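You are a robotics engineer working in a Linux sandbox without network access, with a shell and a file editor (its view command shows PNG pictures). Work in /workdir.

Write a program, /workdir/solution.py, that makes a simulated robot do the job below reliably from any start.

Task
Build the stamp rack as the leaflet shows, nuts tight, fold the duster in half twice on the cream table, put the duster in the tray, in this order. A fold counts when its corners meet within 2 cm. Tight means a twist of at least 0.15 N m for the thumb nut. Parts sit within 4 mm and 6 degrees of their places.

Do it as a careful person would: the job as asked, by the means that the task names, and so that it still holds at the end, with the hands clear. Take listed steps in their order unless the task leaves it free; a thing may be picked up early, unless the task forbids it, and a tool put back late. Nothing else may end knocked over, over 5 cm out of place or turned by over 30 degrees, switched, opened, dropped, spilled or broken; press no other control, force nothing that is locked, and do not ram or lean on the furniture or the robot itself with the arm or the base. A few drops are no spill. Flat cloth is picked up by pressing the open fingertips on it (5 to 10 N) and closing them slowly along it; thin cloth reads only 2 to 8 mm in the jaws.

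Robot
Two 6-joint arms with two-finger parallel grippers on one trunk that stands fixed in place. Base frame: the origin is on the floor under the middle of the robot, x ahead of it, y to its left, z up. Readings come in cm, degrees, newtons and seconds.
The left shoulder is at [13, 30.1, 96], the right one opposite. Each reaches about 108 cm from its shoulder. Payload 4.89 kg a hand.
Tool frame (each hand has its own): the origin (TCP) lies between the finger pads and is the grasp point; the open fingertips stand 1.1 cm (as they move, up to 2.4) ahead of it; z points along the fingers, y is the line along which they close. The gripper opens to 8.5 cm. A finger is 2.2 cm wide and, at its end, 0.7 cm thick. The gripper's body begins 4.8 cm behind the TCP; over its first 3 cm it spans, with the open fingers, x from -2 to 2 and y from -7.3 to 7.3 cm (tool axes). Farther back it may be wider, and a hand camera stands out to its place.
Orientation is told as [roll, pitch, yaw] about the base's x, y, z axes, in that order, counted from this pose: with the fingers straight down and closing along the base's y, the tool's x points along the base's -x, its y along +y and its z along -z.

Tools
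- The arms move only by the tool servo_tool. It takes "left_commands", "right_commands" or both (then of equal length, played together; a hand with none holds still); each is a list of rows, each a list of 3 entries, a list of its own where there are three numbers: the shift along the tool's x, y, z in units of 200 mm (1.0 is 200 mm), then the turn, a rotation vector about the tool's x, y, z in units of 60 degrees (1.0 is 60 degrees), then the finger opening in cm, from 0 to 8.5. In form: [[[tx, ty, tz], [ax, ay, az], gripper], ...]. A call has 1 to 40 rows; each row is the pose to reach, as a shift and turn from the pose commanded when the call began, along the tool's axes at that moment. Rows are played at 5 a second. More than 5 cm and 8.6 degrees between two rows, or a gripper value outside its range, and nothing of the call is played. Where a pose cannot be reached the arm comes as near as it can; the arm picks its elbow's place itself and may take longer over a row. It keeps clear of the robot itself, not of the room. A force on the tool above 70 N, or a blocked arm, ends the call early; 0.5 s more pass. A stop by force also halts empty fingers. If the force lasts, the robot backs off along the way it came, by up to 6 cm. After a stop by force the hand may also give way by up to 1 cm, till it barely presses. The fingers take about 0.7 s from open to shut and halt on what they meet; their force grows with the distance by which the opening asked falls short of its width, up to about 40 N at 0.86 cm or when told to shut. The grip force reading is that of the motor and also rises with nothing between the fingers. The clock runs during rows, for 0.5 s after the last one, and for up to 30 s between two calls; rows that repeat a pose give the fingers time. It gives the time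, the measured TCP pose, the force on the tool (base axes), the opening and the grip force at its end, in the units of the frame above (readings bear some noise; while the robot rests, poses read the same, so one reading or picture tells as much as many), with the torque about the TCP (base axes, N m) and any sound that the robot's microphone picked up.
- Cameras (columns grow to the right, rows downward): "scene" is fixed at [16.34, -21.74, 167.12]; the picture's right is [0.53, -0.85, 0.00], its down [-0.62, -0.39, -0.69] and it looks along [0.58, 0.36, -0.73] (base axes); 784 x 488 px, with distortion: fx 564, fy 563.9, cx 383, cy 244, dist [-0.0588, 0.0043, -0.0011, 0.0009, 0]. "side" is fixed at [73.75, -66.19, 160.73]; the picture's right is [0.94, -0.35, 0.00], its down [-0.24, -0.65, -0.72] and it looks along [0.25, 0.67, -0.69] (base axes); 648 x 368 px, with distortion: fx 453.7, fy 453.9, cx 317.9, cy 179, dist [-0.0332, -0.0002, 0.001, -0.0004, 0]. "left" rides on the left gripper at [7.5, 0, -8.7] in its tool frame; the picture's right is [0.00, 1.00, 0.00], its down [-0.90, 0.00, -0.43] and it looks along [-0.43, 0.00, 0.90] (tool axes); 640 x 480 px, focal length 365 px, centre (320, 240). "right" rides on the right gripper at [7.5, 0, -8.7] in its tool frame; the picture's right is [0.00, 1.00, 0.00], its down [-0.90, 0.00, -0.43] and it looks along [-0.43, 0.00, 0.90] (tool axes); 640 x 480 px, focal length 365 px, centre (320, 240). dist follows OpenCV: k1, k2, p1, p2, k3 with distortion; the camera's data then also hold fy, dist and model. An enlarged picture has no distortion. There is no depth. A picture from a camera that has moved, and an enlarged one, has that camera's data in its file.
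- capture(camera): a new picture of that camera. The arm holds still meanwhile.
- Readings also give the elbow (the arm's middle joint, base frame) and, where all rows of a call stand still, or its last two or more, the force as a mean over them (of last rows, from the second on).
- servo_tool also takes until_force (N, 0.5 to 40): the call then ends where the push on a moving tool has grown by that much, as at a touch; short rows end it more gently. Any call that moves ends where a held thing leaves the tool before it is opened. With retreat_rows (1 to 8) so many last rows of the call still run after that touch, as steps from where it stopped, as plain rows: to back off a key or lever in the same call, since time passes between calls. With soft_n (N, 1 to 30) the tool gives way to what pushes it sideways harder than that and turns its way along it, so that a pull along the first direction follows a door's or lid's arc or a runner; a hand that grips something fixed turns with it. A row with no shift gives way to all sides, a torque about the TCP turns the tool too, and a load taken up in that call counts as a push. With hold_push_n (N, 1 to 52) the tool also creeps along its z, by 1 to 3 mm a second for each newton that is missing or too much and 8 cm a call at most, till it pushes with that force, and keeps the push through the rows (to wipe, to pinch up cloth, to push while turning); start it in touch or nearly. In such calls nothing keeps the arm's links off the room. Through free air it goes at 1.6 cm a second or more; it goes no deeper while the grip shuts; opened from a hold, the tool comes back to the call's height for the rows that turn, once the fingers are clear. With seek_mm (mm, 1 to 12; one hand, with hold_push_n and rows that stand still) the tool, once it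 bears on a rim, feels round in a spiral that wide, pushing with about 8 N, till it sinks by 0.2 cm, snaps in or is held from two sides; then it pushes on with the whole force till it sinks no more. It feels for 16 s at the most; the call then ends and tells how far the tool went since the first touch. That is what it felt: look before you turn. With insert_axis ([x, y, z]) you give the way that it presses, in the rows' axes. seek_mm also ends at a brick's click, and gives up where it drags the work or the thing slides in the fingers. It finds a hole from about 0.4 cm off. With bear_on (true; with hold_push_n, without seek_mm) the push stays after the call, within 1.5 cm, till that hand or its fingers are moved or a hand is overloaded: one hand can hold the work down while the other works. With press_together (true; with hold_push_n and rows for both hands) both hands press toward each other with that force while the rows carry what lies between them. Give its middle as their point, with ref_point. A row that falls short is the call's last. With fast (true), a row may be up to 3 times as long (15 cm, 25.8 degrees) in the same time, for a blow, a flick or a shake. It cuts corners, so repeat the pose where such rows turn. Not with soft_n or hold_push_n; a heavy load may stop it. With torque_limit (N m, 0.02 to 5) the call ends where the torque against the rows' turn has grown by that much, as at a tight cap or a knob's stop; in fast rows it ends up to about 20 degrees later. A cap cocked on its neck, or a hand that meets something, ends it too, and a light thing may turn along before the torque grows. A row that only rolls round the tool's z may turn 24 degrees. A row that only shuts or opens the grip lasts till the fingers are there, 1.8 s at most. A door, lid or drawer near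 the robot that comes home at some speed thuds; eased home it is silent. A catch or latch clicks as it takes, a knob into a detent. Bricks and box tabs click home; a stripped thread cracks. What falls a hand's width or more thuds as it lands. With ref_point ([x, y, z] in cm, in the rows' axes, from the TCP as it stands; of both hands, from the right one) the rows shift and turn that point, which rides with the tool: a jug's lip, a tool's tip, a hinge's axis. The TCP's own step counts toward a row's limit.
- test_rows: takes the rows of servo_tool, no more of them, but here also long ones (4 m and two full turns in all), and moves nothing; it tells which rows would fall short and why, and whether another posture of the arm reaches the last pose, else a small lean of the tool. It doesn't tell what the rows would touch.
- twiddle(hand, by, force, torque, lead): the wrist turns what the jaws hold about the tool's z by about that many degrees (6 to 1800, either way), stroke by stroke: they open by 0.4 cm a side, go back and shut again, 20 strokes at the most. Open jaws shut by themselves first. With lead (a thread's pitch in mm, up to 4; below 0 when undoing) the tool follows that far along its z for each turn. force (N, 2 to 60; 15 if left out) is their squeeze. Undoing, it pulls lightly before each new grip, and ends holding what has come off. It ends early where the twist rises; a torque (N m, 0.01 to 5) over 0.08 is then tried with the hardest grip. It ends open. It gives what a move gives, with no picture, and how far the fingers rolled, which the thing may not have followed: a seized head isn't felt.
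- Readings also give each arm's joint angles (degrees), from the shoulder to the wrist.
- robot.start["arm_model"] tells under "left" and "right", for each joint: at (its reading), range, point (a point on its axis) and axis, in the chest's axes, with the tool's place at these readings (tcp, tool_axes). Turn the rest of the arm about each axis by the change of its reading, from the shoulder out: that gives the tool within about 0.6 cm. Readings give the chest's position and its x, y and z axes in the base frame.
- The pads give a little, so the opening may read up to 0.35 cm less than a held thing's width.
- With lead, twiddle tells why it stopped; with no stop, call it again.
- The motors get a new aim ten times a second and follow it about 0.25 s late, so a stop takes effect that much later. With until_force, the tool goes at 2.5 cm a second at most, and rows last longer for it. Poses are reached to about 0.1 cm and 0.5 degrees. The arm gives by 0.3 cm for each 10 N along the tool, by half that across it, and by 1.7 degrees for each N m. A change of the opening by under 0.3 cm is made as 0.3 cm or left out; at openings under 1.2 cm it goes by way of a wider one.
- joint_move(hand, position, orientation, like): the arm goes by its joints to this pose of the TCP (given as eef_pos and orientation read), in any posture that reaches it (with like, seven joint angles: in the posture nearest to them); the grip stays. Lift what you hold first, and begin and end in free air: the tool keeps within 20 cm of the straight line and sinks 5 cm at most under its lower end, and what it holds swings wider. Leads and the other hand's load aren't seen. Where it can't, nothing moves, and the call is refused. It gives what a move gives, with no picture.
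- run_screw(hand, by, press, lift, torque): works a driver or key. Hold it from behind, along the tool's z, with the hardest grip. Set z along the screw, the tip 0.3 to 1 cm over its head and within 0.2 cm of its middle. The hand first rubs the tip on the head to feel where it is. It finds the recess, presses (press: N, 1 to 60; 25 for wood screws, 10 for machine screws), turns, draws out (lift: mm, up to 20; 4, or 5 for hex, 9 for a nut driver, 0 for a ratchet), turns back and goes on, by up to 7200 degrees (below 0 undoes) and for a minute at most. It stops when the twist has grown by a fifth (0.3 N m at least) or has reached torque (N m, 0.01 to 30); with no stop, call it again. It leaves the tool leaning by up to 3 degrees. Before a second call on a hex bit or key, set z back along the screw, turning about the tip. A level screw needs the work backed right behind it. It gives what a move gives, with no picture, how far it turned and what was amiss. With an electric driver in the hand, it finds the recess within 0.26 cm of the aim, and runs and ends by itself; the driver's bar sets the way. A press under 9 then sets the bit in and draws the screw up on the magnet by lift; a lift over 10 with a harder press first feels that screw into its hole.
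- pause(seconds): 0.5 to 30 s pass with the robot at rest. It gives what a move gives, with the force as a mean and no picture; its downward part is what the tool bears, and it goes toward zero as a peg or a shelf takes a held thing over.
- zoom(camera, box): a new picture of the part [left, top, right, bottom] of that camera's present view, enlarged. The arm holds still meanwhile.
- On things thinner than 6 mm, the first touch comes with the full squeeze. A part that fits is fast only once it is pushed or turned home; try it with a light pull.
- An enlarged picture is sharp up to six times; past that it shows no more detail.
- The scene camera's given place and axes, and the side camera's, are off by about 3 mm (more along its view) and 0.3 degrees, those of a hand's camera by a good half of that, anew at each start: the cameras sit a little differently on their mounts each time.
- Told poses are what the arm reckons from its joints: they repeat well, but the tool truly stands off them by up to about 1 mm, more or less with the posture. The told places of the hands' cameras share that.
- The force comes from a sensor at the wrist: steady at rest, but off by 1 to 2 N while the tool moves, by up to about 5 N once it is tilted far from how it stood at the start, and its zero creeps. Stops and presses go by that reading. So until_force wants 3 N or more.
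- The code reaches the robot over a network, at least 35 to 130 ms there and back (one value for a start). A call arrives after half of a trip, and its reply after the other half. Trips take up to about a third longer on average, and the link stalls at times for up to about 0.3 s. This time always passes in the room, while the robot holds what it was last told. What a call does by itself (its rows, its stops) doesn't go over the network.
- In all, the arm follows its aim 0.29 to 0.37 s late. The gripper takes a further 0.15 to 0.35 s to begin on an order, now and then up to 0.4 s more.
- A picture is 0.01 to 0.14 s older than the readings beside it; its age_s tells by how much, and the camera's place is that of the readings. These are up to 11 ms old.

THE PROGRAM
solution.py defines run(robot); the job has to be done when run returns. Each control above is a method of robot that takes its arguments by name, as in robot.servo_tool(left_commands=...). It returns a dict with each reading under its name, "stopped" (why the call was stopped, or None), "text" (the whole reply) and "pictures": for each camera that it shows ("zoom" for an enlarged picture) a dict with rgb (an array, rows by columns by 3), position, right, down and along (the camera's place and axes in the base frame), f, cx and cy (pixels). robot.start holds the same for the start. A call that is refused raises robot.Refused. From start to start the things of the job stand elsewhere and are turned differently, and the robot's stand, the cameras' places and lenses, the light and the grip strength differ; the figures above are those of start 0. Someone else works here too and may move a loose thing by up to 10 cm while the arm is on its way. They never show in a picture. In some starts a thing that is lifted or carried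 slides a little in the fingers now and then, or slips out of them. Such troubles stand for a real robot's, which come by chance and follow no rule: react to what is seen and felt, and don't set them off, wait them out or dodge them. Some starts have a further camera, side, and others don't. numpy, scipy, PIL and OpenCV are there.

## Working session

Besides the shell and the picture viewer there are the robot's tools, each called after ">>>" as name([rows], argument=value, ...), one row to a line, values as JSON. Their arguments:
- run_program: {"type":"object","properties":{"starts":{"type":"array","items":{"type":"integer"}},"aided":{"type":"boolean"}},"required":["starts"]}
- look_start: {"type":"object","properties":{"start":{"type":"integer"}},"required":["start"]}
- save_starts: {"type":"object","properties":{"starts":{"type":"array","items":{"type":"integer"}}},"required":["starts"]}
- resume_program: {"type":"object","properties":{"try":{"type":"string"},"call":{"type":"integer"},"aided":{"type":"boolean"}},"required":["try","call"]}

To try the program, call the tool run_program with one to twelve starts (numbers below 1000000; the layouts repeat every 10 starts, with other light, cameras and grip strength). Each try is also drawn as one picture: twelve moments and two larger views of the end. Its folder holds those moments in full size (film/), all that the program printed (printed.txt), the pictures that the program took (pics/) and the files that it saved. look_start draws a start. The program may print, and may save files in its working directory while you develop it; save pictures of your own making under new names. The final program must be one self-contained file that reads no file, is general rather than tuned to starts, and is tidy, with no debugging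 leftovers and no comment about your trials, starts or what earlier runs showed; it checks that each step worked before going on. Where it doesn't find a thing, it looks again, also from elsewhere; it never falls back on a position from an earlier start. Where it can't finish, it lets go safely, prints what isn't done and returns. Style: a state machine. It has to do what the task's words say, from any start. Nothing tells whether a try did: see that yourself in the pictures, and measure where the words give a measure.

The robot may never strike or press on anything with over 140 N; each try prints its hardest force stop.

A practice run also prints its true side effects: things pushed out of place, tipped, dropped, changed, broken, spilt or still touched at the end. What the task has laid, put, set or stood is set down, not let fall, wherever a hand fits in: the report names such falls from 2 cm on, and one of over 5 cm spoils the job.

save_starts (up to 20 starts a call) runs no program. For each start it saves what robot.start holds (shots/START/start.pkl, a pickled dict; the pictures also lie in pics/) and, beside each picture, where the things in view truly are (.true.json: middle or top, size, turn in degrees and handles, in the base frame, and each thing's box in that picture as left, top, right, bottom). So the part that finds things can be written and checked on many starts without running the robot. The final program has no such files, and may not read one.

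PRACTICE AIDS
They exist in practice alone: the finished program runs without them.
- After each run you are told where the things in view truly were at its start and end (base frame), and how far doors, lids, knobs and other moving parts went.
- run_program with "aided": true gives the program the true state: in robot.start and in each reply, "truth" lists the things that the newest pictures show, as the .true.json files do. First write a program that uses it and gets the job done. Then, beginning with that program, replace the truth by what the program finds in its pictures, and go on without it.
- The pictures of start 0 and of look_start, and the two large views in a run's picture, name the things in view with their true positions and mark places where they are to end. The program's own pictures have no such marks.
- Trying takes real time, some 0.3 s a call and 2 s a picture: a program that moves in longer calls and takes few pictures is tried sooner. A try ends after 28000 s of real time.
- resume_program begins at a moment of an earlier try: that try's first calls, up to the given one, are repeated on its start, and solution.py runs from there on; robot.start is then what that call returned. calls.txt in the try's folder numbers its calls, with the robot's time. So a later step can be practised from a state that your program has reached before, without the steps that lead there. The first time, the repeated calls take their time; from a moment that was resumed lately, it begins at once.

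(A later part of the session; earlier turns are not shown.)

```bash
cd /workdir && cat src/20_arm.py
```

```text
# ---------------------------------------------------------------- the arms

CAMERA = np.array([7.5, 0.0, -8.7])
GIVE = 0.03
LANDMARKS = np.array([(0, 0, 0), (0, 0, -20), CAMERA])
Posture = namedtuple("Posture", "pan roll spare joints")


def fingertip(opening):
    """How far the fingertips stand ahead of the TCP."""
    return math.sqrt(5.715 ** 2 - (opening / 2 - 0.6) ** 2) - 3.285


@lru_cache(maxsize=256)
def hand_boxes(opening):
    """The hand as boxes (low and high corner, tool frame); the first four are the fingers."""
    tip, gap, outer = fingertip(opening), opening / 2, 6.3 + 0.12 * opening
    paired = [(1.1, gap, gap + 0.7, tip - 3.8, tip),
              (0.8, gap + 0.7, gap + 1.35, tip - 3.8, tip - 0.65),
              (1.9, max(gap - 0.3, 0), gap + 3.0, tip - 5.4, tip - 3.8),
              (2.0, min(gap, 2.5), (gap + 3.6 + outer) / 2, tip - 6.9, tip - 5.4),
              (2.0, min(gap, 2.5), outer, -9.6, tip - 6.9)]
    boxes = []
    for half, near, far, back, front in paired:
        boxes += [((-half, near, back), (half, far, front)), ((-half, -far, back), (half, -near, front))]
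    boxes += [((-1.6, -4.3, -9.6), (1.6, 4.3, -4.8)), ((-3.6, -3.8, -20), (3.6, 3.8, -9.6)),
              ((-5.4, -1.6, -12.5), (-3, 1.6, -8)), ((3, -1.5, -13), (10, 1.5, -7.9))]
    return np.array(boxes)


class Arm:
    """One arm: its readings, the pose it was last told to take, and what it can reach."""

    def __init__(self, side, start):
        self.side = side
        model = start["arm_model"][side]
        point, axis = np.array(model["point"]), np.array(model["axis"])
        across = axis[1]
        self.shoulder = point[0] + start["chest position"]
        self.upper = norm(cross(point[3] - point[1], across))
        self.fore = norm(cross(point[4] - point[3], across))
        self.offset = (point[5] - point[0]) @ across
        self.knuckle = abs((point[6] - point[5]) @ axis[5])
        self.length = abs((np.array(model["tcp"]) - point[5]) @ axis[6])
        self.camera_shift = np.zeros(3)
        self.white = None
        self.read(start)
        self.aim = self.pose
        self.grip = min(self.opening, WIDE)

    def read(self, reply):
        rotation = Rotation.from_euler("xyz", reply[f"{self.side}_orientation"], degrees=True)
        self.pose = pose(reply[f"{self.side}_eef_pos"], rotation.as_matrix() @ DOWN)
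        self.force = np.array(reply[f"{self.side}_wrist_force"], float)
        self.torque = np.array(reply[f"{self.side}_torque"], float)
        self.opening = float(reply[f"{self.side}_opening"])

    @property
    def position(self):
        return self.pose[:3, 3]

    @property
    def tip(self):
        """Where the shut fingertips are."""
        return apply(self.pose, Z * fingertip(0))

    @property
    def unloaded(self):
        """Where the tool would be if the arm did not give way to a clear push."""
        return shifted(self.pose, -GIVE * self.force * (norm(self.force) > 7))

    def posture(self, frame):
        """The arm's posture for a tool pose; spare is below zero if a limit is passed."""
        along = frame[:3, 2]
        wrist = frame[:3, 3] - self.length * along - self.shoulder
        radius = max(math.hypot(wrist[0], wrist[1]), abs(self.offset) + 1)
        pan = bearing(wrist) - math.degrees(math.asin(self.offset / radius))
        out, across = heading(pan), heading(pan + 90)
        link = cross(along, across)
        squareness = math.sqrt(link @ link)
        link /= max(squareness, 1e-6)
        knuckle = wrist - self.knuckle * link
        end = knuckle - self.offset * across
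        span = math.sqrt(end @ end)
        roll = math.degrees(math.atan2(cross(link, frame[:3, 0]) @ along, -link @ frame[:3, 0]))
        spare = min(self.upper + self.fore - 0.5 - span, span - 24,
                    (171 - abs(roll)) / 3, (squareness - 0.5) * 30)
        raised = math.acos(min(1.0, (self.upper ** 2 + span ** 2 - self.fore ** 2) / (2 * self.upper * span)))
        rise = math.atan2(end[2], end @ out) + raised
        elbow = self.upper * (math.cos(rise) * out + math.sin(rise) * Z)
        joints = np.array([wrist + 8 * along, wrist - 2 * along, wrist, knuckle - 2 * link, knuckle, end, elbow])
        return Posture(pan, roll, spare, joints + self.shoulder)

    def reaches(self, frame, spare=0.0):
        return self.posture(frame).spare >= spare

    def outward(self, point):
        return bearing(np.asarray(point)[:2] - self.shoulder[:2])

    def drawn_in(self, frame):
        """The pose, moved toward the shoulder as far as the arm's length demands."""
        inward = -heading(self.outward(frame[:3, 3]))
        for distance in np.arange(0, 25, 0.25):
            if self.reaches(shifted(frame, inward * distance)):
                return shifted(frame, inward * distance)
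        return frame

    def between(self, start, goal):
        """The way between two poses as a function of its share, and the angle turned on it.

        The hand turns the way round that keeps the last joint inside its range.
        """
        (lean0, yaw0), (lean1, yaw1) = lean_and_yaw(start), lean_and_yaw(goal)
        first, last = self.posture(start), self.posture(goal)
        expected = last.roll + last.pan - first.roll - first.pan
        spin = expected + wrap(yaw1 - yaw0 - expected)

        def way(share):
            rotation = turn(lean0 + share * (lean1 - lean0)) @ turn(Z * (yaw0 + share * spin)) @ DOWN
            return pose(start[:3, 3] + share * (goal[:3, 3] - start[:3, 3]), rotation)

        probes = [way(share)[:3, :3] for share in np.linspace(0, 1, 5)]
        return way, 4 * max(norm(turn_vector(a.T @ b)) for a, b in zip(probes, probes[1:]))

    def line(self, goals, step=4.0, start=None):
        """Poses through the goals, near enough to each other to be rows."""
        poses, start = [], self.aim if start is None else start
        for goal in goals:
            way, angle = self.between(start, goal)
            count = max(1, math.ceil(norm(goal[:3, 3] - start[:3, 3]) / step), math.ceil(angle / 7.8))
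            poses += [way((k + 1) / count) for k in range(count)]
            start = goal
        return poses

    def row(self, frame, grip):
        change = inverse(self.aim) @ frame
        return [(change[:3, 3] / 20).tolist(), (turn_vector(change[:3, :3]) / 60).tolist(), float(grip)]


class Rig:
    """The robot's controls, in terms of poses in the base frame."""

    def __init__(self, robot):
        self.robot = robot
        self.left, self.right = Arm("left", robot.start), Arm("right", robot.start)
        self.reply = robot.start
        self.heard = ""

    def servo(self, commands, **options):
        rows = {f"{arm.side}_commands": rows for arm, rows in commands.items()}
        try:
            self.reply = self.robot.servo_tool(**rows, **options)
        except self.robot.Refused as refusal:
            raise Setback(f"a move was refused: {refusal}") from refusal
        self.left.read(self.reply)
        self.right.read(self.reply)
        self.heard += "".join(line for line in self.reply["text"].splitlines() if "heard" in line)
        return self.reply["stopped"]

    def play(self, tracks, **options):
        """Play equally long lists of (pose, opening). Returns why the call stopped early, or None."""
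        tracks = {arm: list(track) for arm, track in tracks.items()}
        while any(tracks.values()):
            count = 40
            for arm, track in tracks.items():
                turned = [np.trace(arm.aim[:3, :3].T @ frame[:3, :3]) < -0.9 for frame, _ in track[:count]]
                count = max(1, turned.index(True)) if any(turned) else len(turned)
            commands = {arm: [arm.row(*entry) for entry in track[:count]] for arm, track in tracks.items()}
            stopped = self.servo(commands, **options)
            if not stopped and "hand out of" in self.reply["text"]:
                stopped = "out of reach"
            for arm, track in tracks.items():
                arm.aim, arm.grip = track[count - 1]
                del track[:count]
                astray = norm(arm.position - arm.aim[:3, 3]) > 0.8 + 0.07 * norm(arm.force)
                if astray and not stopped and "hold_push_n" not in options:
                    stopped = "fell short"
            for arm in tracks:
                if stopped or "hold_push_n" in options:
                    arm.aim = arm.unloaded
                elif norm(arm.force) < 5:
                    arm.aim = arm.between(arm.aim, arm.pose)[0](0.35)
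            if stopped:
                return stopped
        return None

    def follow(self, tracks):
        """Play tracks through free air. If anything stops them, go back a little; that is a setback."""
        ways = {arm: [arm.aim] + [frame for frame, _ in track] for arm, track in tracks.items()}
        stopped = self.play(tracks)
        if stopped:
            for arm, way in ways.items():
                reached = np.argmin([norm(apply(frame, LANDMARKS) - apply(arm.pose, LANDMARKS)).sum() for frame in way])
                self.glide(arm, way[max(reached - 2, 0):reached + 1][::-1])
            raise Setback(f"the hand stopped on its way ({stopped})")

    def glide(self, arm, goals, step=4.0, grip=None, rest=0, **options):
        """Move one hand through the goals. Returns why it stopped early, or None."""
        poses = arm.line(goals, step)
        grip = arm.grip if grip is None else grip
        return self.play({arm: [(frame, grip) for frame in poses + poses[-1:] * rest]}, **options)

    def move(self, arm, goals, step=4.0, grip=None, rest=0):
        """Move one hand through free air; anything that stops it is a setback."""
        stopped = self.glide(arm, goals, step, grip, rest)
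        if stopped == "fell short":
            stopped = self.glide(arm, goals[-1:], step, grip, rest)
        if stopped:
            raise Setback(f"the {arm.side} hand stopped on its way ({stopped})")

    def together(self, goals, step=3.0, grip=None, rest=0):
        """Tracks that take the hands through equally many goals, arriving at each at the same time."""
        tracks = {arm: [] for arm in goals}
        for stage in zip(*goals.values()):
            starts = [track[-1][0] if track else arm.aim for arm, track in tracks.items()]
            count = max(len(arm.line([goal], step, start)) for arm, start, goal in zip(goals, starts, stage))
            for arm, start, goal in zip(goals, starts, stage):
                way = arm.between(start, goal)[0]
                tracks[arm] += [(way((k + 1) / count), arm.grip if grip is None else grip) for k in range(count)]
        return {arm: track + track[-1:] * rest for arm, track in tracks.items()}

    def set_grip(self, arm, opening):
        self.play({arm: [(arm.aim, opening)]})

    def settle(self, arm, goal, point=(0.0, 0.0, 0.0), tolerance=0.04, tries=5):
        """Nudge the hand until a point that rides with it is over its place in the goal pose."""
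        for _ in range(tries):
            error = apply(goal, point) - apply(arm.pose, point)
            if norm(error[:2]) <= tolerance and abs(error[2]) <= 0.15:
                return
            self.move(arm, [shifted(arm.aim, 0.8 * error)])

    def roll(self, arm, angle, grip, sink=0.0, step=23.0, lead_in=0, end_grip=None, **options):
        """Turn the hand about its own axis, sinking as it goes."""
        count = max(1, math.ceil(abs(angle) / step))
        shares = [0.0] * lead_in + [(k + 1) / count for k in range(count)]
        rows = [[[0.0, 0.0, share * sink / 20], [0.0, 0.0, share * angle / 60], grip] for share in shares]
        if end_grip is not None:
            rows.append(rows[-1][:2] + [end_grip])
        stopped = self.servo({arm: rows}, **options)
        arm.grip = rows[-1][2]
        arm.aim = arm.unloaded if stopped or "hold_push_n" in options else arm.aim @ level(Z * sink, angle)
        return stopped

    def calibrate(self, arm):
        """Learn the table's white and, from the open fingers before a plain background, where the camera really sits."""
        found = []
        for y in (14, 28, 0, 21):
            self.move(arm, [hand_pose((66, arm.shoulder[1] + y, TABLE + 26))], grip=WIDE, rest=2)
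            arm.white = self.look(arm).white
            found.append(camera_offset([self.look(arm, (left, 270, left + 160, 390)) for left in (80, 400)]))
            if found[-1][0] > 0.87:
                break
        arm.camera_shift = max(found, key=lambda entry: entry[0])[1] - CAMERA

    def look(self, arm, box=None):
        """A picture from the hand's camera, enlarged if a box is given."""
        try:
            if box is None:
                picture = self.robot.capture(camera=arm.side)["pictures"][arm.side]
            else:
                picture = self.robot.zoom(camera=arm.side, box=[int(v) for v in box])["pictures"]["zoom"]
        except self.robot.Refused as refusal:
            raise Setback(f"a picture was refused: {refusal}") from refusal
        return View(picture, arm.pose, arm.opening, arm.camera_shift, arm.white)

    def look_at(self, arm, points, margin=1.0):
        """An enlarged picture that just holds the points."""
        local = apply(inverse(arm.pose), points) - CAMERA - arm.camera_shift
        depth = np.maximum(local @ (-0.43, 0.0, 0.903), 1.0)
        pixels = np.c_[local[:, 1], local @ (-0.903, 0.0, -0.43)] * 365 / depth[:, None] + (320, 240)
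        border = margin * 365 / depth.min()
        low, high = np.maximum(pixels.min(0) - border, 0), np.minimum(pixels.max(0) + border, (640, 480))
        size = np.array([4, 3]) * math.ceil(np.clip(max((high - low) / (4, 3)), 32, 160))
        if size[0] > 560:
            return self.look(arm)
        corner = np.clip(np.round((low + high - size) / 2), 0, (640, 480) - size)
        return self.look(arm, [*corner, *(corner + size)])
```

```bash
cd /workdir && export PYTHONPATH=$PYTHONPATH:/workdir && cat pick.py; grep -n ">> view\| area " runs/041_start13[0239]/log.txt | grep -B1 ">> view" | grep -v "^--" | cut -c1-200; grep -h "rel \|last " runs/041_start13*/log.txt | cut -c1-100
```

```text
# python3 pick.py run 'regex' before after  -> cs.py args for entries near matching log lines
import sys,re,glob
out=[]
for f in sorted(glob.glob(f'runs/{sys.argv[1]}*/log.txt')):
    n=0;ns=[]
    for l in open(f):
        m=re.search(r'\] #(\d+)',l)
        if m: n=int(m.group(1))
        if re.search(sys.argv[2],l): ns+=[n+int(k) for k in sys.argv[3].split(',')]
    if ns: out.append(f.split('/')[1].replace('start','')+':'+','.join(map(str,ns)))
print(' '.join(out))
runs/041_start130/log.txt:8:[28 37s] #1 area 268 20.8x17.5 ([[76.5, 17.2, 74.1], [73.1, 26.1, 75.0], [86.7, 27.1, 74.1], [90.4, 15.4, 74.1]], 0.32)
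runs/041_start130/log.txt:9:[28 37s] >> view 0 268 20.8x17.5 [ 9.6 12.3 13.7 14.  14.2 20.4]
runs/041_start130/log.txt:68:[91 169s] #18 area 771 33.8x24.7 ([[80.9, 9.8, 74.1], [85.5, 41.9, 78.1], [63.5, 43.5, 74.6], [56.7, 14.7, 73.7]], 0.91)
runs/041_start130/log.txt:69:[91 169s] >> view 0 771 33.8x24.7 [22.3 24.7 29.6 32.7 37.9 39.9]
runs/041_start130/log.txt:80:[101 188s] #23 area 771 33.7x24.7 ([[80.9, 9.8, 74.1], [85.5, 41.9, 78.1], [63.5, 43.5, 74.6], [56.7, 14.7, 73.7]], 0.91)
runs/041_start130/log.txt:81:[101 188s] >> view 0 771 33.7x24.7 [22.3 24.7 29.6 32.7 37.9 39.9]
runs/041_start130/log.txt:177:[206 415s] #49 area 779 34.7x24.7 ([[81.6, 8.6, 74.1], [84.5, 41.2, 77.7], [61.5, 40.5, 75.0], [57.2, 11.3, 74.1]], 0.92)
runs/041_start130/log.txt:178:[206 415s] >> view 0 779 34.7x24.7 [23.2 24.5 29.5 32.9 37.7 40.6]
runs/041_start130/log.txt:202:[230 458s] #58 area 663 32.4x23.8 ([[62.1, 8.9, 74.1], [59.4, 37.5, 74.1], [81.7, 39.7, 76.7], [78.2, 12.1, 74.5]], 0.78)
runs/041_start130/log.txt:203:[230 458s] >> view 0 663 32.4x23.8 [16.4 22.6 27.9 28.7 31.6 36.6]
runs/041_start130/log.txt:227:[254 499s] #67 area 771 32.7x24.5 ([[81.8, 12.3, 75.8], [80.8, 38.4, 75.5], [59.2, 41.6, 75.1], [58.9, 12.5, 74.9]], 0.91)
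runs/041_start130/log.txt:228:[254 499s] >> view 0 771 32.7x24.5 [21.8 22.9 26.1 29.1 33.9 37. ]
runs/041_start132/log.txt:8:[19 20s] #1 area 244 18.9x16.6 ([[78.9, 2.6, 74.1], [79.4, 14.1, 76.5], [92.1, 12.5, 74.1], [92.6, 1.4, 74.2]], 0.29)
runs/041_start132/log.txt:9:[19 20s] >> view 0 244 18.9x16.6 [11.1 11.8 13.  13.8 16.5 18.5]
runs/041_start132/log.txt:72:[89 168s] #18 area 695 35.6x23.0 ([[83.0, 5.6, 76.1], [83.6, 39.3, 75.2], [73.8, 43.1, 76.2], [62.7, 10.5, 75.7]], 0.81)
runs/041_start132/log.txt:73:[89 168s] >> view 20 695 35.6x23.0 [10.6 20.9 33.7 34.4 35.6 38.6]
runs/041_start133/log.txt:8:[38 64s] #1 area 289 21.3x19.3 ([[87.4, 2.7, 74.1], [84.5, 14.2, 76.2], [95.0, 18.3, 74.1], [104.7, 8.1, 74.5]], 0.36)
runs/041_start133/log.txt:9:[38 64s] >> view 0 289 21.3x19.3 [11.5 12.  14.1 17.4 18.1 21.2]
runs/041_start133/log.txt:31:[61 111s] #7 area 254 20.9x16.1 ([[78.5, 21.5, 74.1], [87.3, 20.1, 79.5], [84.0, 23.8, 74.1], [78.6, 10.0, 74.1]], 0.3)
runs/041_start133/log.txt:32:[61 111s] >> view 0 254 20.9x16.1 [ 6.   7.3 10.4 11.5 14.4 14.8]
runs/041_start133/log.txt:126:[162 330s] #31 area 765 33.0x24.8 ([[70.9, 34.1, 75.8], [64.1, 5.0, 74.3], [88.3, 0.4, 74.2], [87.4, 29.3, 75.1]], 0.89)
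runs/041_start133/log.txt:127:[162 330s] >> view 0 765 33.0x24.8 [17.2 24.6 28.9 29.9 33.7 38. ]
runs/041_start133/log.txt:184:[221 459s] #46 area 810 35.1x24.7 ([[65.6, -0.2, 74.1], [68.1, 35.0, 74.1], [89.9, 35.3, 74.1], [89.1, 1.2, 75.2]], 0.94)
runs/041_start133/log.txt:185:[221 459s] >> view 24 810 35.1x24.7 [21.8 23.6 34.1 35.3 39.8 43. ]
runs/041_start139/log.txt:8:[29 51s] #1 area 264 20.4x18.2 ([[81.3, 7.7, 74.1], [78.2, 16.0, 76.4], [91.7, 19.7, 74.1], [96.5, 11.2, 74.1]], 0.32)
runs/041_start139/log.txt:9:[29 51s] >> view 0 264 20.4x18.2 [ 9.2  9.8 14.2 15.6 15.9 19.1]
runs/041_start139/log.txt:102:[131 275s] #25 area 779 34.7x24.8 ([[81.9, 4.1, 74.1], [83.9, 37.4, 77.9], [61.4, 36.3, 75.1], [57.3, 6.9, 74.6]], 0.91)
runs/041_start139/log.txt:103:[131 275s] >> view 0 779 34.7x24.8 [22.7 24.8 29.7 33.6 38.2 40.6]
runs/041_start139/log.txt:126:[153 316s] #33 area 686 32.5x22.9 ([[58.5, 5.9, 74.1], [59.7, 34.9, 74.5], [81.5, 33.5, 76.3], [79.4, 7.0, 77.2]], 0.81)
runs/041_start139/log.txt:127:[153 316s] >> view 0 686 32.5x22.9 [21.2 21.9 26.6 29.  34.3 36. ]
runs/041_start139/log.txt:150:[175 359s] #41 area 774 32.5x24.6 ([[81.6, 7.4, 74.1], [77.9, 36.0, 74.2], [59.0, 38.1, 74.9], [57.1, 9.1, 74.4]], 0.91)
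runs/041_start139/log.txt:151:[175 359s] >> view 0 774 32.5x24.6 [19.  24.6 28.8 29.1 34.  38.1]
runs/041_start139/log.txt:174:[197 399s] #49 area 683 32.8x23.9 ([[58.7, 5.4, 74.2], [59.2, 34.0, 74.5], [81.8, 34.1, 76.2], [78.5, 7.1, 76.1]], 0.81)
runs/041_start139/log.txt:175:[197 399s] >> view 0 683 32.8x23.9 [20.  22.7 27.2 28.6 33.1 36.9]
[61 108s] last 21.50 2.80
[77 148s] last 21.50 1.20
[81 156s] rel [0.  1.3 4.8] [-0.   0.1  1.3]
[84 159s] rel [ 5.5 -1.3  4.1] [1.  0.2 0.1]
[134 266s] last 21.50 2.80
[176 355s] last 21.50 2.80
[192 394s] last 21.50 1.20
[196 402s] rel [0.  1.3 3.1] [0.  0.1 1.5]
[199 406s] rel [ 4.5 -1.9  3.7] [ 1.7 -1.1  0.1]
[216 436s] last 21.50 1.20
[220 444s] rel [ 0.1 -1.4  2.6] [-0.2 -0.1  2.1]
[223 448s] rel [ 1.8 -0.9  2.7] [-1.7 -0.3  0.5]
[240 478s] last 21.50 1.20
[244 486s] rel [-0.9 -1.8  0.3] [-0.  -0.   1.1]
[247 490s] rel [-0.4 -3.   1.2] [1.9 0.3 1.8]
[287 572s] last 21.50 2.80
[73 139s] last 21.50 1.20
[89 177s] last 21.50 1.20
[93 185s] rel [0.1 1.  1.4] [-0.1  0.2  1. ]
[96 188s] rel [ 1.8 -0.2  0.6] [ 2.4 -1.1  1.5]
[121 244s] last 8.60 1.20
[64 112s] last 23.00 2.80
[79 150s] last 26.00 1.20
[83 159s] rel [0.  1.1 0.8] [-0.1  0.1  1.1]
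[86 163s] rel [-0.6 -0.   1.9] [-1.4 -0.1  2.1]
[99 197s] last 8.60 1.20
[94 182s] last 23.00 2.80
[136 275s] last 23.00 2.80
[152 313s] last 23.50 1.20
[156 321s] rel [-0.   1.5  3.6] [-0.   0.1  1.3]
[159 325s] rel [ 0.4 -4.9  1.1] [1.3 0.3 0.2]
[195 404s] last 23.00 2.80
[211 442s] last 23.50 1.20
[215 450s] rel [-0.   1.4  2.6] [-0.   0.2  1.3]
[218 453s] rel [2.4 1.7 1.4] [2.1 0.4 1.2]
[237 506s] last 8.60 1.20
[78 134s] last 21.50 2.80
[94 172s] last 21.00 1.20
[98 180s] rel [-1.1  0.4  0.8] [-0.1  0.4  1.1]
[101 183s] rel [0.8 0.4 1.4] [ 1.3 -0.2  1.4]
[128 237s] last 8.60 1.20
[70 129s] last 22.50 2.80
[86 167s] last 22.50 1.20
[90 175s] rel [0.1 0.8 3.3] [-0.  -0.1  1. ]
[93 179s] rel [ 2.5 -1.2  3.7] [-2.1 -0.7  2.6]
[110 215s] last 8.60 1.20
[57 106s] last 23.00 1.20
[99 193s] last 23.00 2.80
[115 232s] last 23.50 1.20
[119 240s] rel [-0.   1.1  3.4] [-0.   0.   1.3]
[122 243s] rel [ 4.2 -1.2  3.4] [0.9 0.1 0.1]
[147 300s] last 8.60 1.20
[58 117s] last 21.50 2.80
[74 157s] last 21.50 1.20
[78 165s] rel [-0.   0.9  4.6] [-0.   0.1  1.3]
[81 169s] rel [ 2.7 -0.9  3.1] [0.8 0.1 0.1]
[108 224s] last 8.60 1.20
[69 125s] last 23.00 2.80
[229 493s] last 23.00 2.80
[245 532s] last 25.50 1.20
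[249 540s] rel [-0.   2.2  2.1] [-0.  -0.1  1.1]
[252 544s] rel [1.1 0.9 1.1] [-1.4 -0.2  0.3]
[62 119s] last 22.50 2.80
[103 215s] last 22.50 2.80
[119 256s] last 22.00 1.20
[123 264s] rel [-0.1  1.1  3.2] [-0.   0.   1.4]
[126 267s] rel [ 3.9 -1.4  3.9] [1.4 0.  0.1]
[141 297s] last 21.50 1.20
[145 305s] rel [ 0.1 -2.1  1.9] [-0.   0.1  3.1]
[148 308s] rel [ 1.5 -2.4  2.3] [-0.6  0.5  3.2]
[163 338s] last 21.50 1.20
[167 347s] rel [-2.6 -0.5  0.2] [0.  0.1 1.3]
[170 351s] rel [-2.1 -0.7  0.2] [1.6 1.8 0.1]
[185 380s] last 21.50 1.20
[189 388s] rel [ 0.  -1.6  2.3] [-0.   0.2  2.1]
[192 391s] rel [ 1.8 -1.   2.2] [-1.4 -0.1  2.1]
[230 471s] last 22.50 2.80
[272 566s] last 22.50 2.80
[288 606s] last 22.00 1.20
[292 614s] rel [-0.  -0.1  4.7] [-0.1  0.3  1.1]
```

```bash
cd /workdir && export PYTHONPATH=$PYTHONPATH:/workdir && python3 cs.py -4 041_130:14,16,18,49,58,67 041_133:31,46 041_139:25,33,41,49 041_132:12,18 041_131:18 041_135:18
```

```text
(no output)
```

View /workdir/tmp/a.png

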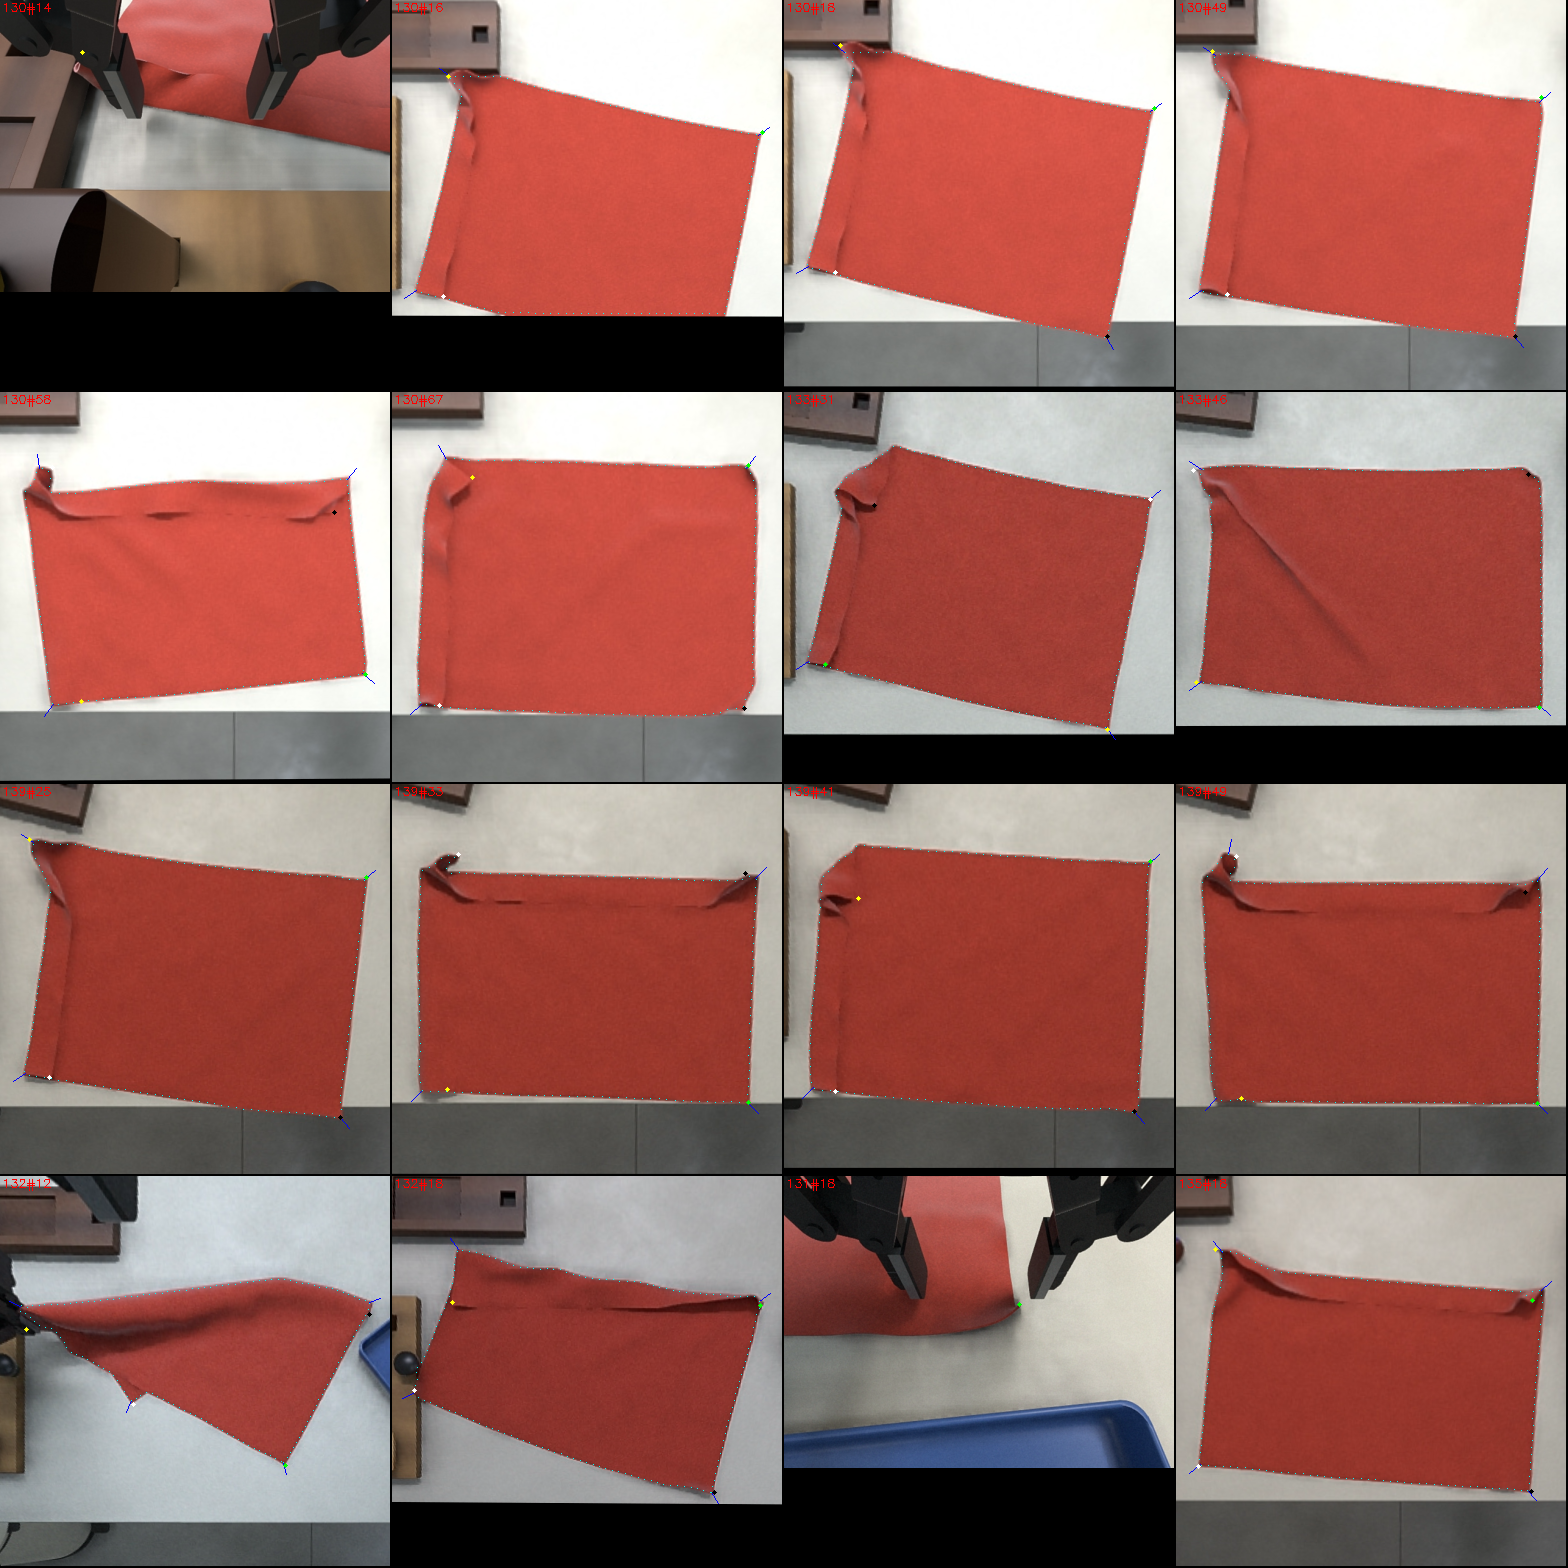

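```bash
cd /workdir && export PYTHONPATH=$PYTHONPATH:/workdir && sed -n 40,62p runs/041_start130/calls.txt | cut -c1-260; sed -n 10,66p runs/041_start130/log.txt | cut -c1-200; cat dev_log.py dev_c.py dev_g.py; ls runs/041_start130/pics | head -50
```

```text
40 62.4 s servo_tool
41 62.4 s capture
42 64.6 s servo_tool
43 64.6 s capture
44 67.2 s servo_tool
45 73.0 s servo_tool
46 75.1 s servo_tool
47 78.3 s servo_tool
48 79.8 s servo_tool
49 82.4 s servo_tool
50 82.4 s capture
51 86.9 s servo_tool
52 86.9 s capture
53 89.1 s servo_tool
54 89.2 s capture
55 91.3 s servo_tool
56 91.4 s capture
57 94.0 s servo_tool
58 96.7 s servo_tool
59 100.9 s servo_tool
60 106.6 s servo_tool
61 107.6 s servo_tool
62 111.5 s servo_tool
[28 37s] == lift_duster
[30 41s] #2 area 181 19.4x18.1 ([[76.5, 17.2, 74.1], [73.1, 26.1, 75.0], [86.7, 27.1, 74.1], [90.4, 15.4, 74.1]], 0.32)
[31 42s] carry 
[32 44s] touch left [0.5 0.  2.4] [-0.01  0.07  0.02] [0.02 0.   0.21] [ 0.01  0.22 -0.  ]
[33 50s] pinched left 0.53 [0.3 0.8 8.5] [76.21 24.41 76.85] 0
[34 51s] carry left 0.48 [ 0.2  0.  -0.3] 
[35 53s] carry left 0.48 [ 0.7 -0.2 -0.4] 
[35 53s] == catch_corner
[36 56s] carry left 0.36 [0.7 0.2 1.2] 
[37 56s] hang left [4, 18, 28, 35]
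[39 60s] #3 - ([[81.4, 20.8, 103.9], [77.6, 22.2, 131.3], [74.4, 19.4, 113.6], [78.4, 11.7, 96.1]], 0.15)
[41 62s] #4 - ([[81.4, 20.6, 103.9], [77.6, 22.2, 131.3], [74.4, 19.5, 113.6], [77.9, 11.5, 96.1]], 0.15)
[43 65s] #5 - ([[81.4, 20.4, 103.9], [77.6, 22.2, 131.3], [74.4, 19.6, 113.6], [77.6, 11.4, 96.1]], 0.15)
[44 67s] carry left 0.36 [0.7 0.3 1.2] 
[45 73s] caught 0.19 34.15
[46 75s] carry left 0.36 [0.  0.4 0.6] right 0.19 [2.9 1.  1.5] 
[48 80s] carry right 0.19 [3.  0.7 1.4] 
[48 80s] == catch_corner
[49 82s] carry right 0.19 [1.9 0.8 1.1] 
[50 82s] hang right [1, 18, 31, 39]
[52 87s] #6 - ([[75.8, 21.6, 113.5], [68.3, 17.5, 93.4], [77.5, 14.0, 100.3], [76.6, 17.1, 131.1]], 0.15)
[54 89s] #7 - ([[75.8, 21.5, 113.5], [68.5, 18.3, 93.4], [77.0, 15.1, 100.1], [76.6, 17.1, 131.1]], 0.16)
[56 91s] #8 - ([[75.9, 21.5, 113.5], [68.3, 17.8, 93.4], [77.3, 14.1, 100.3], [76.6, 17.1, 131.1]], 0.15)
[57 94s] carry right 0.19 [2.1 0.8 1.3] 
[58 97s] caught 0.12 36.96
[59 101s] carry right 0.17 [ 0.6  0.3 -0.2] left 0.12 [ 0.   0.2 -0.2] 
[60 107s] taut 41.96 1.35 41.74
[61 108s] carry right 0.17 [ 0.8  0.2 -0.4] left 0.12 [ 0.8 -0.8 -0.2] 
[61 108s] == find_long_edge
[61 108s] last 21.50 2.80
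[62 112s] carry right 0.17 [ 0.6  0.3 -0.4] left 0.12 [ 0.5 -0.3 -0.2] 
[63 116s] carry right 0.17 [-0.2  0.7 -0.1] left 0.12 [ 0.3 -0.1  0.1] 
[65 120s] carry left 0.12 [0.4 0.3 0.1] 
[67 124s] #9 area 493 43.1x19.9 ([[67.6, 17.8, 74.1], [79.9, 46.4, 80.4], [64.9, 34.9, 74.6], [85.5, 6.1, 74.1]], 0.53)
[68 124s] hems 3.08 84.98
[68 124s] #10 - ([[67.6, 17.8, 74.1], [79.9, 46.4, 80.4], [64.9, 34.9, 74.6], [85.5, 6.1, 74.1]], 0.53)
[68 124s] == spread
[70 129s] #11 area 221 23.1x16.8 ([[67.6, 17.8, 74.1], [79.9, 46.4, 80.4], [64.9, 34.9, 74.6], [85.5, 6.1, 74.1]], 0.53)
[71 131s] carry left 0.12 [ 0.3  0.1 -0.2] 
[72 132s] touch right [0.4 0.3 1.4] [-0.02 -0.02  0.  ] [ 0.   -0.03 -0.11] [ 0.57 -1.29  0.  ]
[73 137s] pinched right 0.17 [-1.5  0.4  8.3] [70.6  18.6  76.53] 2
[74 139s] carry left 0.12 [0.4 0.1 0. ] right 0.17 [ 0.4 -0.2 -0.7] 
[75 142s] carry left 0.12 [ 0.1 -0.2 -0.7] right 0.12 [ 0.4  0.5 -0.1] 
[76 147s] taut 34.11 3.55 33.51
[77 148s] carry left 0.12 [ 0.1 -0.2 -0.1] right 0.12 [0.7 0.2 0.1] 
[77 148s] last 21.50 1.20
[78 152s] carry left 0.12 [ 0.7 -1.1  0.2] right 0.12 [ 0.2  0.9 -0.2] 
[79 156s] carry left 0.12 [-0.2 -1.3  0.3] right 0.12 [0.1 1.1 1. ] 
[80 156s] #12 - ([[79.9, 9.6, 75.3], [80.0, 44.5, 78.8], [63.5, 43.5, 74.6], [56.7, 14.7, 73.7]], 0.8)
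[81 156s] #13 - ([[79.9, 9.6, 75.3], [80.0, 44.5, 78.8], [63.5, 43.5, 74.6], [56.7, 14.7, 73.7]], 0.8)
[81 156s] rel [0.  1.3 4.8] [-0.   0.1  1.3]
[83 159s] #14 - ([[80.9, 9.8, 74.1], [85.5, 41.9, 78.1], [63.5, 43.5, 74.6], [56.7, 14.7, 73.7]], 0.91)
[84 159s] #15 - ([[80.9, 9.8, 74.1], [85.5, 41.9, 78.1], [63.5, 43.5, 74.6], [56.7, 14.7, 73.7]], 0.91)
[84 159s] rel [ 5.5 -1.3  4.1] [1.  0.2 0.1]
[85 161s] carry 
[85 161s] == inspect_duster
[87 165s] #16 area 713 33.3x24.8 ([[80.9, 9.8, 74.1], [85.5, 41.9, 78.1], [63.5, 43.5, 74.6], [56.7, 14.7, 73.7]], 0.91)
import pickle, traceback, time as _time, builtins as _bi
np.set_printoptions(suppress=True, precision=2, linewidth=200)
NAMES={'base':'stamp rack base','pad':'small ink pad','post':'rack post','bar':'slotted bar','stamp':'round stamp','nut':'thumb nut','knob':'stamp knob'}
class Stop(BaseException): pass
_TXT=[];_BRIEF=[]
class Spy:
    def __init__(s, robot): s.r=robot; s.truth=robot.start.get('truth'); s.clock=robot.start.get('clock',0); s.calls=0; s.pics=0; s.log=[]; s.limit=1e9; s.wall=1e9; s.t0=_time.time()
    def __getattr__(s, name):
        f=getattr(s.r,name)
        if name not in ('servo_tool','capture','zoom','pause','joint_move','twiddle'): return f
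        def g(**k):
            if s.clock>s.limit or _time.time()-s.t0>s.wall: raise Stop()
            o=f(**k); s.calls+=1; s.clock=o.get('clock',s.clock)
            if name in('capture','zoom'): s.truth=o.get('truth'); s.pics+=1
            for l in o['text'].splitlines():
                if 'so far' in l: continue
                if 'heard' in l or 'hand out of' in l or 'left the' in l or '70 N' in l or 'block' in l: say('!!',l[:200])
            return o
        return g
SPY=None
def _fmt(a): return f'{a:.2f}' if isinstance(a,(float,np.floating)) else str(a)
def say(*a): _TXT.append(' '.join([f'[{SPY.calls} {SPY.clock:.0f}s]',*map(_fmt,a)]))
def print(*a): say('>>',*a);_BRIEF.append(_TXT[-1][:110])
def _note(self,label,part,*a): say(label,getattr(part,'name',part),*a)
def _err(p):
    T=[t for t in SPY.truth or [] if t['name']==NAMES.get(p.kind)]
    if not T or p.pose is None: return ''
    t=min(T,key=lambda t:norm(p.middle-t['centre']))
    return f"err {p.middle-t['centre']} tilt {p.tilt:.0f}/{t['tilt']}"+('' if p.kind in('nut','knob') else f" yaw {wrap(p.yaw-90-t['yaw']):.1f}")
def _pack(v): return dict(jpg=cv2.imencode('.jpg',v.rgb,[1,96,cv2.IMWRITE_JPEG_SAMPLING_FACTOR,cv2.IMWRITE_JPEG_SAMPLING_FACTOR_444])[1].tobytes(),**{k:getattr(v,k) for k in('tool','opening','eye','axes','focal','centre','white')})
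def _show(self,label,views,part=None,*a):
    B=self.bench
    SPY.log.append(dict(label=label,call=SPY.calls,views=[_pack(v) for v in views],poses=[None if p.pose is None else p.pose.copy() for p in B.parts],fitted=[p.fitted for p in B.parts],part=None if part is None else B.parts.index(part),truth=SPY.truth,heaps=B.heaps))
    n=len(SPY.log)-1
    if part is None: say(f'#{n}',label,' '.join(f"{p.name}:{'MISSING' if p.pose is None else f'{p.middle.round(1)}/{p.tilt:.0f}'}" for p in B.parts if not p.fitted))
    else: say(f'#{n}',label,part.name,part.middle,_err(part) or f'tilt {part.tilt:.0f}',*a)
Handler.note=_note;Handler.show=_show
_run=run
def main(robot): _run(robot)
def run(robot):
    global SPY
    SPY=Spy(robot)
    try: main(SPY)
    except Stop: print('LIMIT')
    except Exception: _TXT.append(traceback.format_exc());_BRIEF.append(_TXT[-1][-400:])
    pickle.dump(SPY.log,open('log.pkl','wb'))
    print('END real',round(_time.time()-SPY.t0),'pics',SPY.pics)
    open('log.txt','w').write('\n'.join(_TXT)+'\n')
    _bi.print('\n'.join(_BRIEF[-9:]))
def TD():
    return next((t for t in SPY.truth or [] if t['name']=='duster'),None)
def _draw(self,view,o):
    t=TD();SPY.log.append(dict(label='cloth',call=SPY.calls,views=[_pack(view)],outline=None if o is None else o.points[::2],tips=[] if o is None else [tuple(x) for x in o.tips],truth=t))
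    say(f'#{len(SPY.log)-1}','-' if o is None else f'area {o.area:.0f} {o.length:.1f}x{o.width:.1f}',t and (t['own_corners'],t['lies_open']))
ClothHandler.draw=_draw;ClothHandler.note=lambda self,*a: say(*a)
ClothHandler.snap=lambda F,size: snap(F,np.mean([a.position for a in F.holding],0)-Z*size/5,size)
def setup(robot):
    J=Job(robot);rig=J.rig;b=J.builder
    J.prepare()
    b.travel(hand_pose((68,56,TABLE+30)),WIDE);v=rig.look(rig.left);b.bench.search(b.bench.board,[v]);m=b.bench.board.middle
    b.travel(hand_pose(at_height(m,TABLE+30)+(4,-13,0)),WIDE);v=rig.look(rig.left);b.bench.search(b.bench.base,[v])
    n=0
    for t in list(SPY.truth):
        if t['name'] in('round stamp','thumb nut','stamp knob') and t['centre'][1]<m[1]-12.5:
            c=np.array(t['centre']);z=max(t['foot_top_z'][1]-1.3,74.3)+2.3;up=hand_pose(at_height(c,95),90 if c[1]>m[1]-16 else 0);dn=shifted(up,Z*(z-95));far=hand_pose((m[0]-8+4*n,m[1]+24,95));n+=1
            rig.glide(rig.left,[up,dn],grip=5.,rest=2);rig.set_grip(rig.left,0);rig.glide(rig.left,[up,far,shifted(far,Z*(z+1-95))],4.9);rig.set_grip(rig.left,5.);rig.glide(rig.left,[far],4.9)
    for i in (1,2,3,4,5,9,10,11):
        p=b.candidates(PLACES[i])[0];p.pose=b.target(PLACES[i]);p.fitted=True
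    say('STATE',b.bench.board.pose[:3,3].tolist(),b.bench.base.pose[:3,3].tolist(),b.bench.base.yaw)
    return J
def scene(F):
    p=F.rig.robot.capture(camera='scene')['pictures']['scene'];t=TD()
    SPY.log.append(dict(label='scene',jpg=cv2.imencode('.jpg',p['rgb'][...,::-1])[1].tobytes(),cam={k:v for k,v in p.items() if k!='rgb'},truth=t));say(f'#{len(SPY.log)-1} scene',t and t['own_corners'])
def resumed(robot,board,base,yaw,tray,tyaw):
    J=Job(robot);b=J.builder;B=b.bench
    B.board.pose=level((*board,TABLE),0);B.base.pose=level((*base,TABLE),yaw)
    for i in (1,2,3,4,5,9,10,11):
        p=b.candidates(PLACES[i])[0];p.pose=b.target(PLACES[i]);p.fitted=True
    F=J.folder;F.tray.pose=level((*tray,TABLE),tyaw);B.fixtures=[F.tray];F.front=58.5 if board[0]<77 else 63.5;J.leave_rack();J.fallback=J.set_duster_down
    for a in F.arms:
        if a.opening<1.5: a.grip=0.;F.holding[a]=lean_and_yaw(a.aim)[1]
    return J
_CAM={}
def snap(F,centre,size=50,cam='scene'):
    r=F.rig.robot
    if cam not in _CAM: _CAM[cam]=r.capture(camera=cam)['pictures'][cam]
    c=_CAM[cam];P=np.array([c['right'],c['down'],c['along']])@(np.array(centre)-c['position']);u=P[:2]/P[2]*c['f']+(c['cx'],c['cy']);h=size/2*c['f']/P[2]
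    H,W=c['rgb'].shape[:2];u=np.clip(u,h,(W-h,H-h))
    p=r.zoom(camera=cam,box=[int(v) for v in (*(u-h),*(u+h))])['pictures']['zoom'];t=TD()
    SPY.log.append(dict(label='snap',jpg=cv2.imencode('.jpg',p['rgb'][...,::-1])[1].tobytes(),cam={k:v for k,v in p.items() if k!='rgb'},truth=t));say(f'#{len(SPY.log)-1} snap',t and (t['own_corners'],t['centre']))

def gaps():
    if not TD(): return ''
    c=np.array(TD()['own_corners']);return np.sort([norm(a-b) for a,b in itertools.combinations(c,2)]).round(1)
def rep(l,o): print(l,f'{o.area:.0f} {o.length:.1f}x{o.width:.1f}',gaps())
HANGS=[]
def _probe(F):
    if not SPY.r.start.get('truth'): return
    a=next(iter(F.holding));F.rig.robot.capture(camera='scene');t=TD()
    HANGS.append(t and np.sort(norm(np.array(t['own_corners'])-a.tip)).round().astype(int).tolist());say('hang',a.side,HANGS[-1])
ClothHandler.probe=_probe
def cz(): return np.array(TD()['own_corners']).round(1).tolist()
def near(F,arm,p,h=16):
    F.travel({arm:hand_pose(at_height(p,TABLE+h))},WIDE);return F.outline(F.rig.look(arm))
def r92(robot): return resumed(robot,(74.5,54.92),(95.04,41.56),-0.39,(77.4,-13.88),-51.47)
Folder.report=lambda s,l,o:rep(l,o);Job.trace=lambda s,n:say('==',n)
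def _watch(F,arms):
    if len(arms)<2: return
    for a in arms:
        F.draw(F.rig.look(a),None)
    t=TD()
    if t: c=np.array(t['own_corners']);say('rel',*[(c[norm(c-a.tip).argmin()]-at_height(a.tip,74)).round(1) for a in F.arms])
ClothHandler.watch=_watch
def main(robot):
    SPY.wall=1400
    J=setup(robot);b=J.builder;B=b.bench;ch=b.site()@inverse(B.base.pose)
    for p in B.known():
        if p is not B.board: p.pose=ch@p.pose
    J.leave_rack();J.run(J.measure_table)
000_left.json
000_left.png
000_right.json
000_right.png
000_scene.json
000_scene.png
000_side.json
000_side.png
002_right.json
002_right.png
003_zoom.json
003_zoom.png
004_zoom.json
004_zoom.png
007_right.json
007_right.png
008_zoom.json
008_zoom.png
009_zoom.json
009_zoom.png
012_left.json
012_left.png
014_zoom.json
014_zoom.png
015_zoom.json
015_zoom.png
017_left.json
017_left.png
019_left.json
019_left.png
029_left.json
029_left.png
031_right.json
031_right.png
034_left.json
034_left.png
036_left.json
036_left.png
046_scene.json
046_scene.png
048_right.json
048_right.png
051_right.json
051_right.png
053_right.json
053_right.png
062_scene.json
062_scene.png
064_left.json
064_left.png
```

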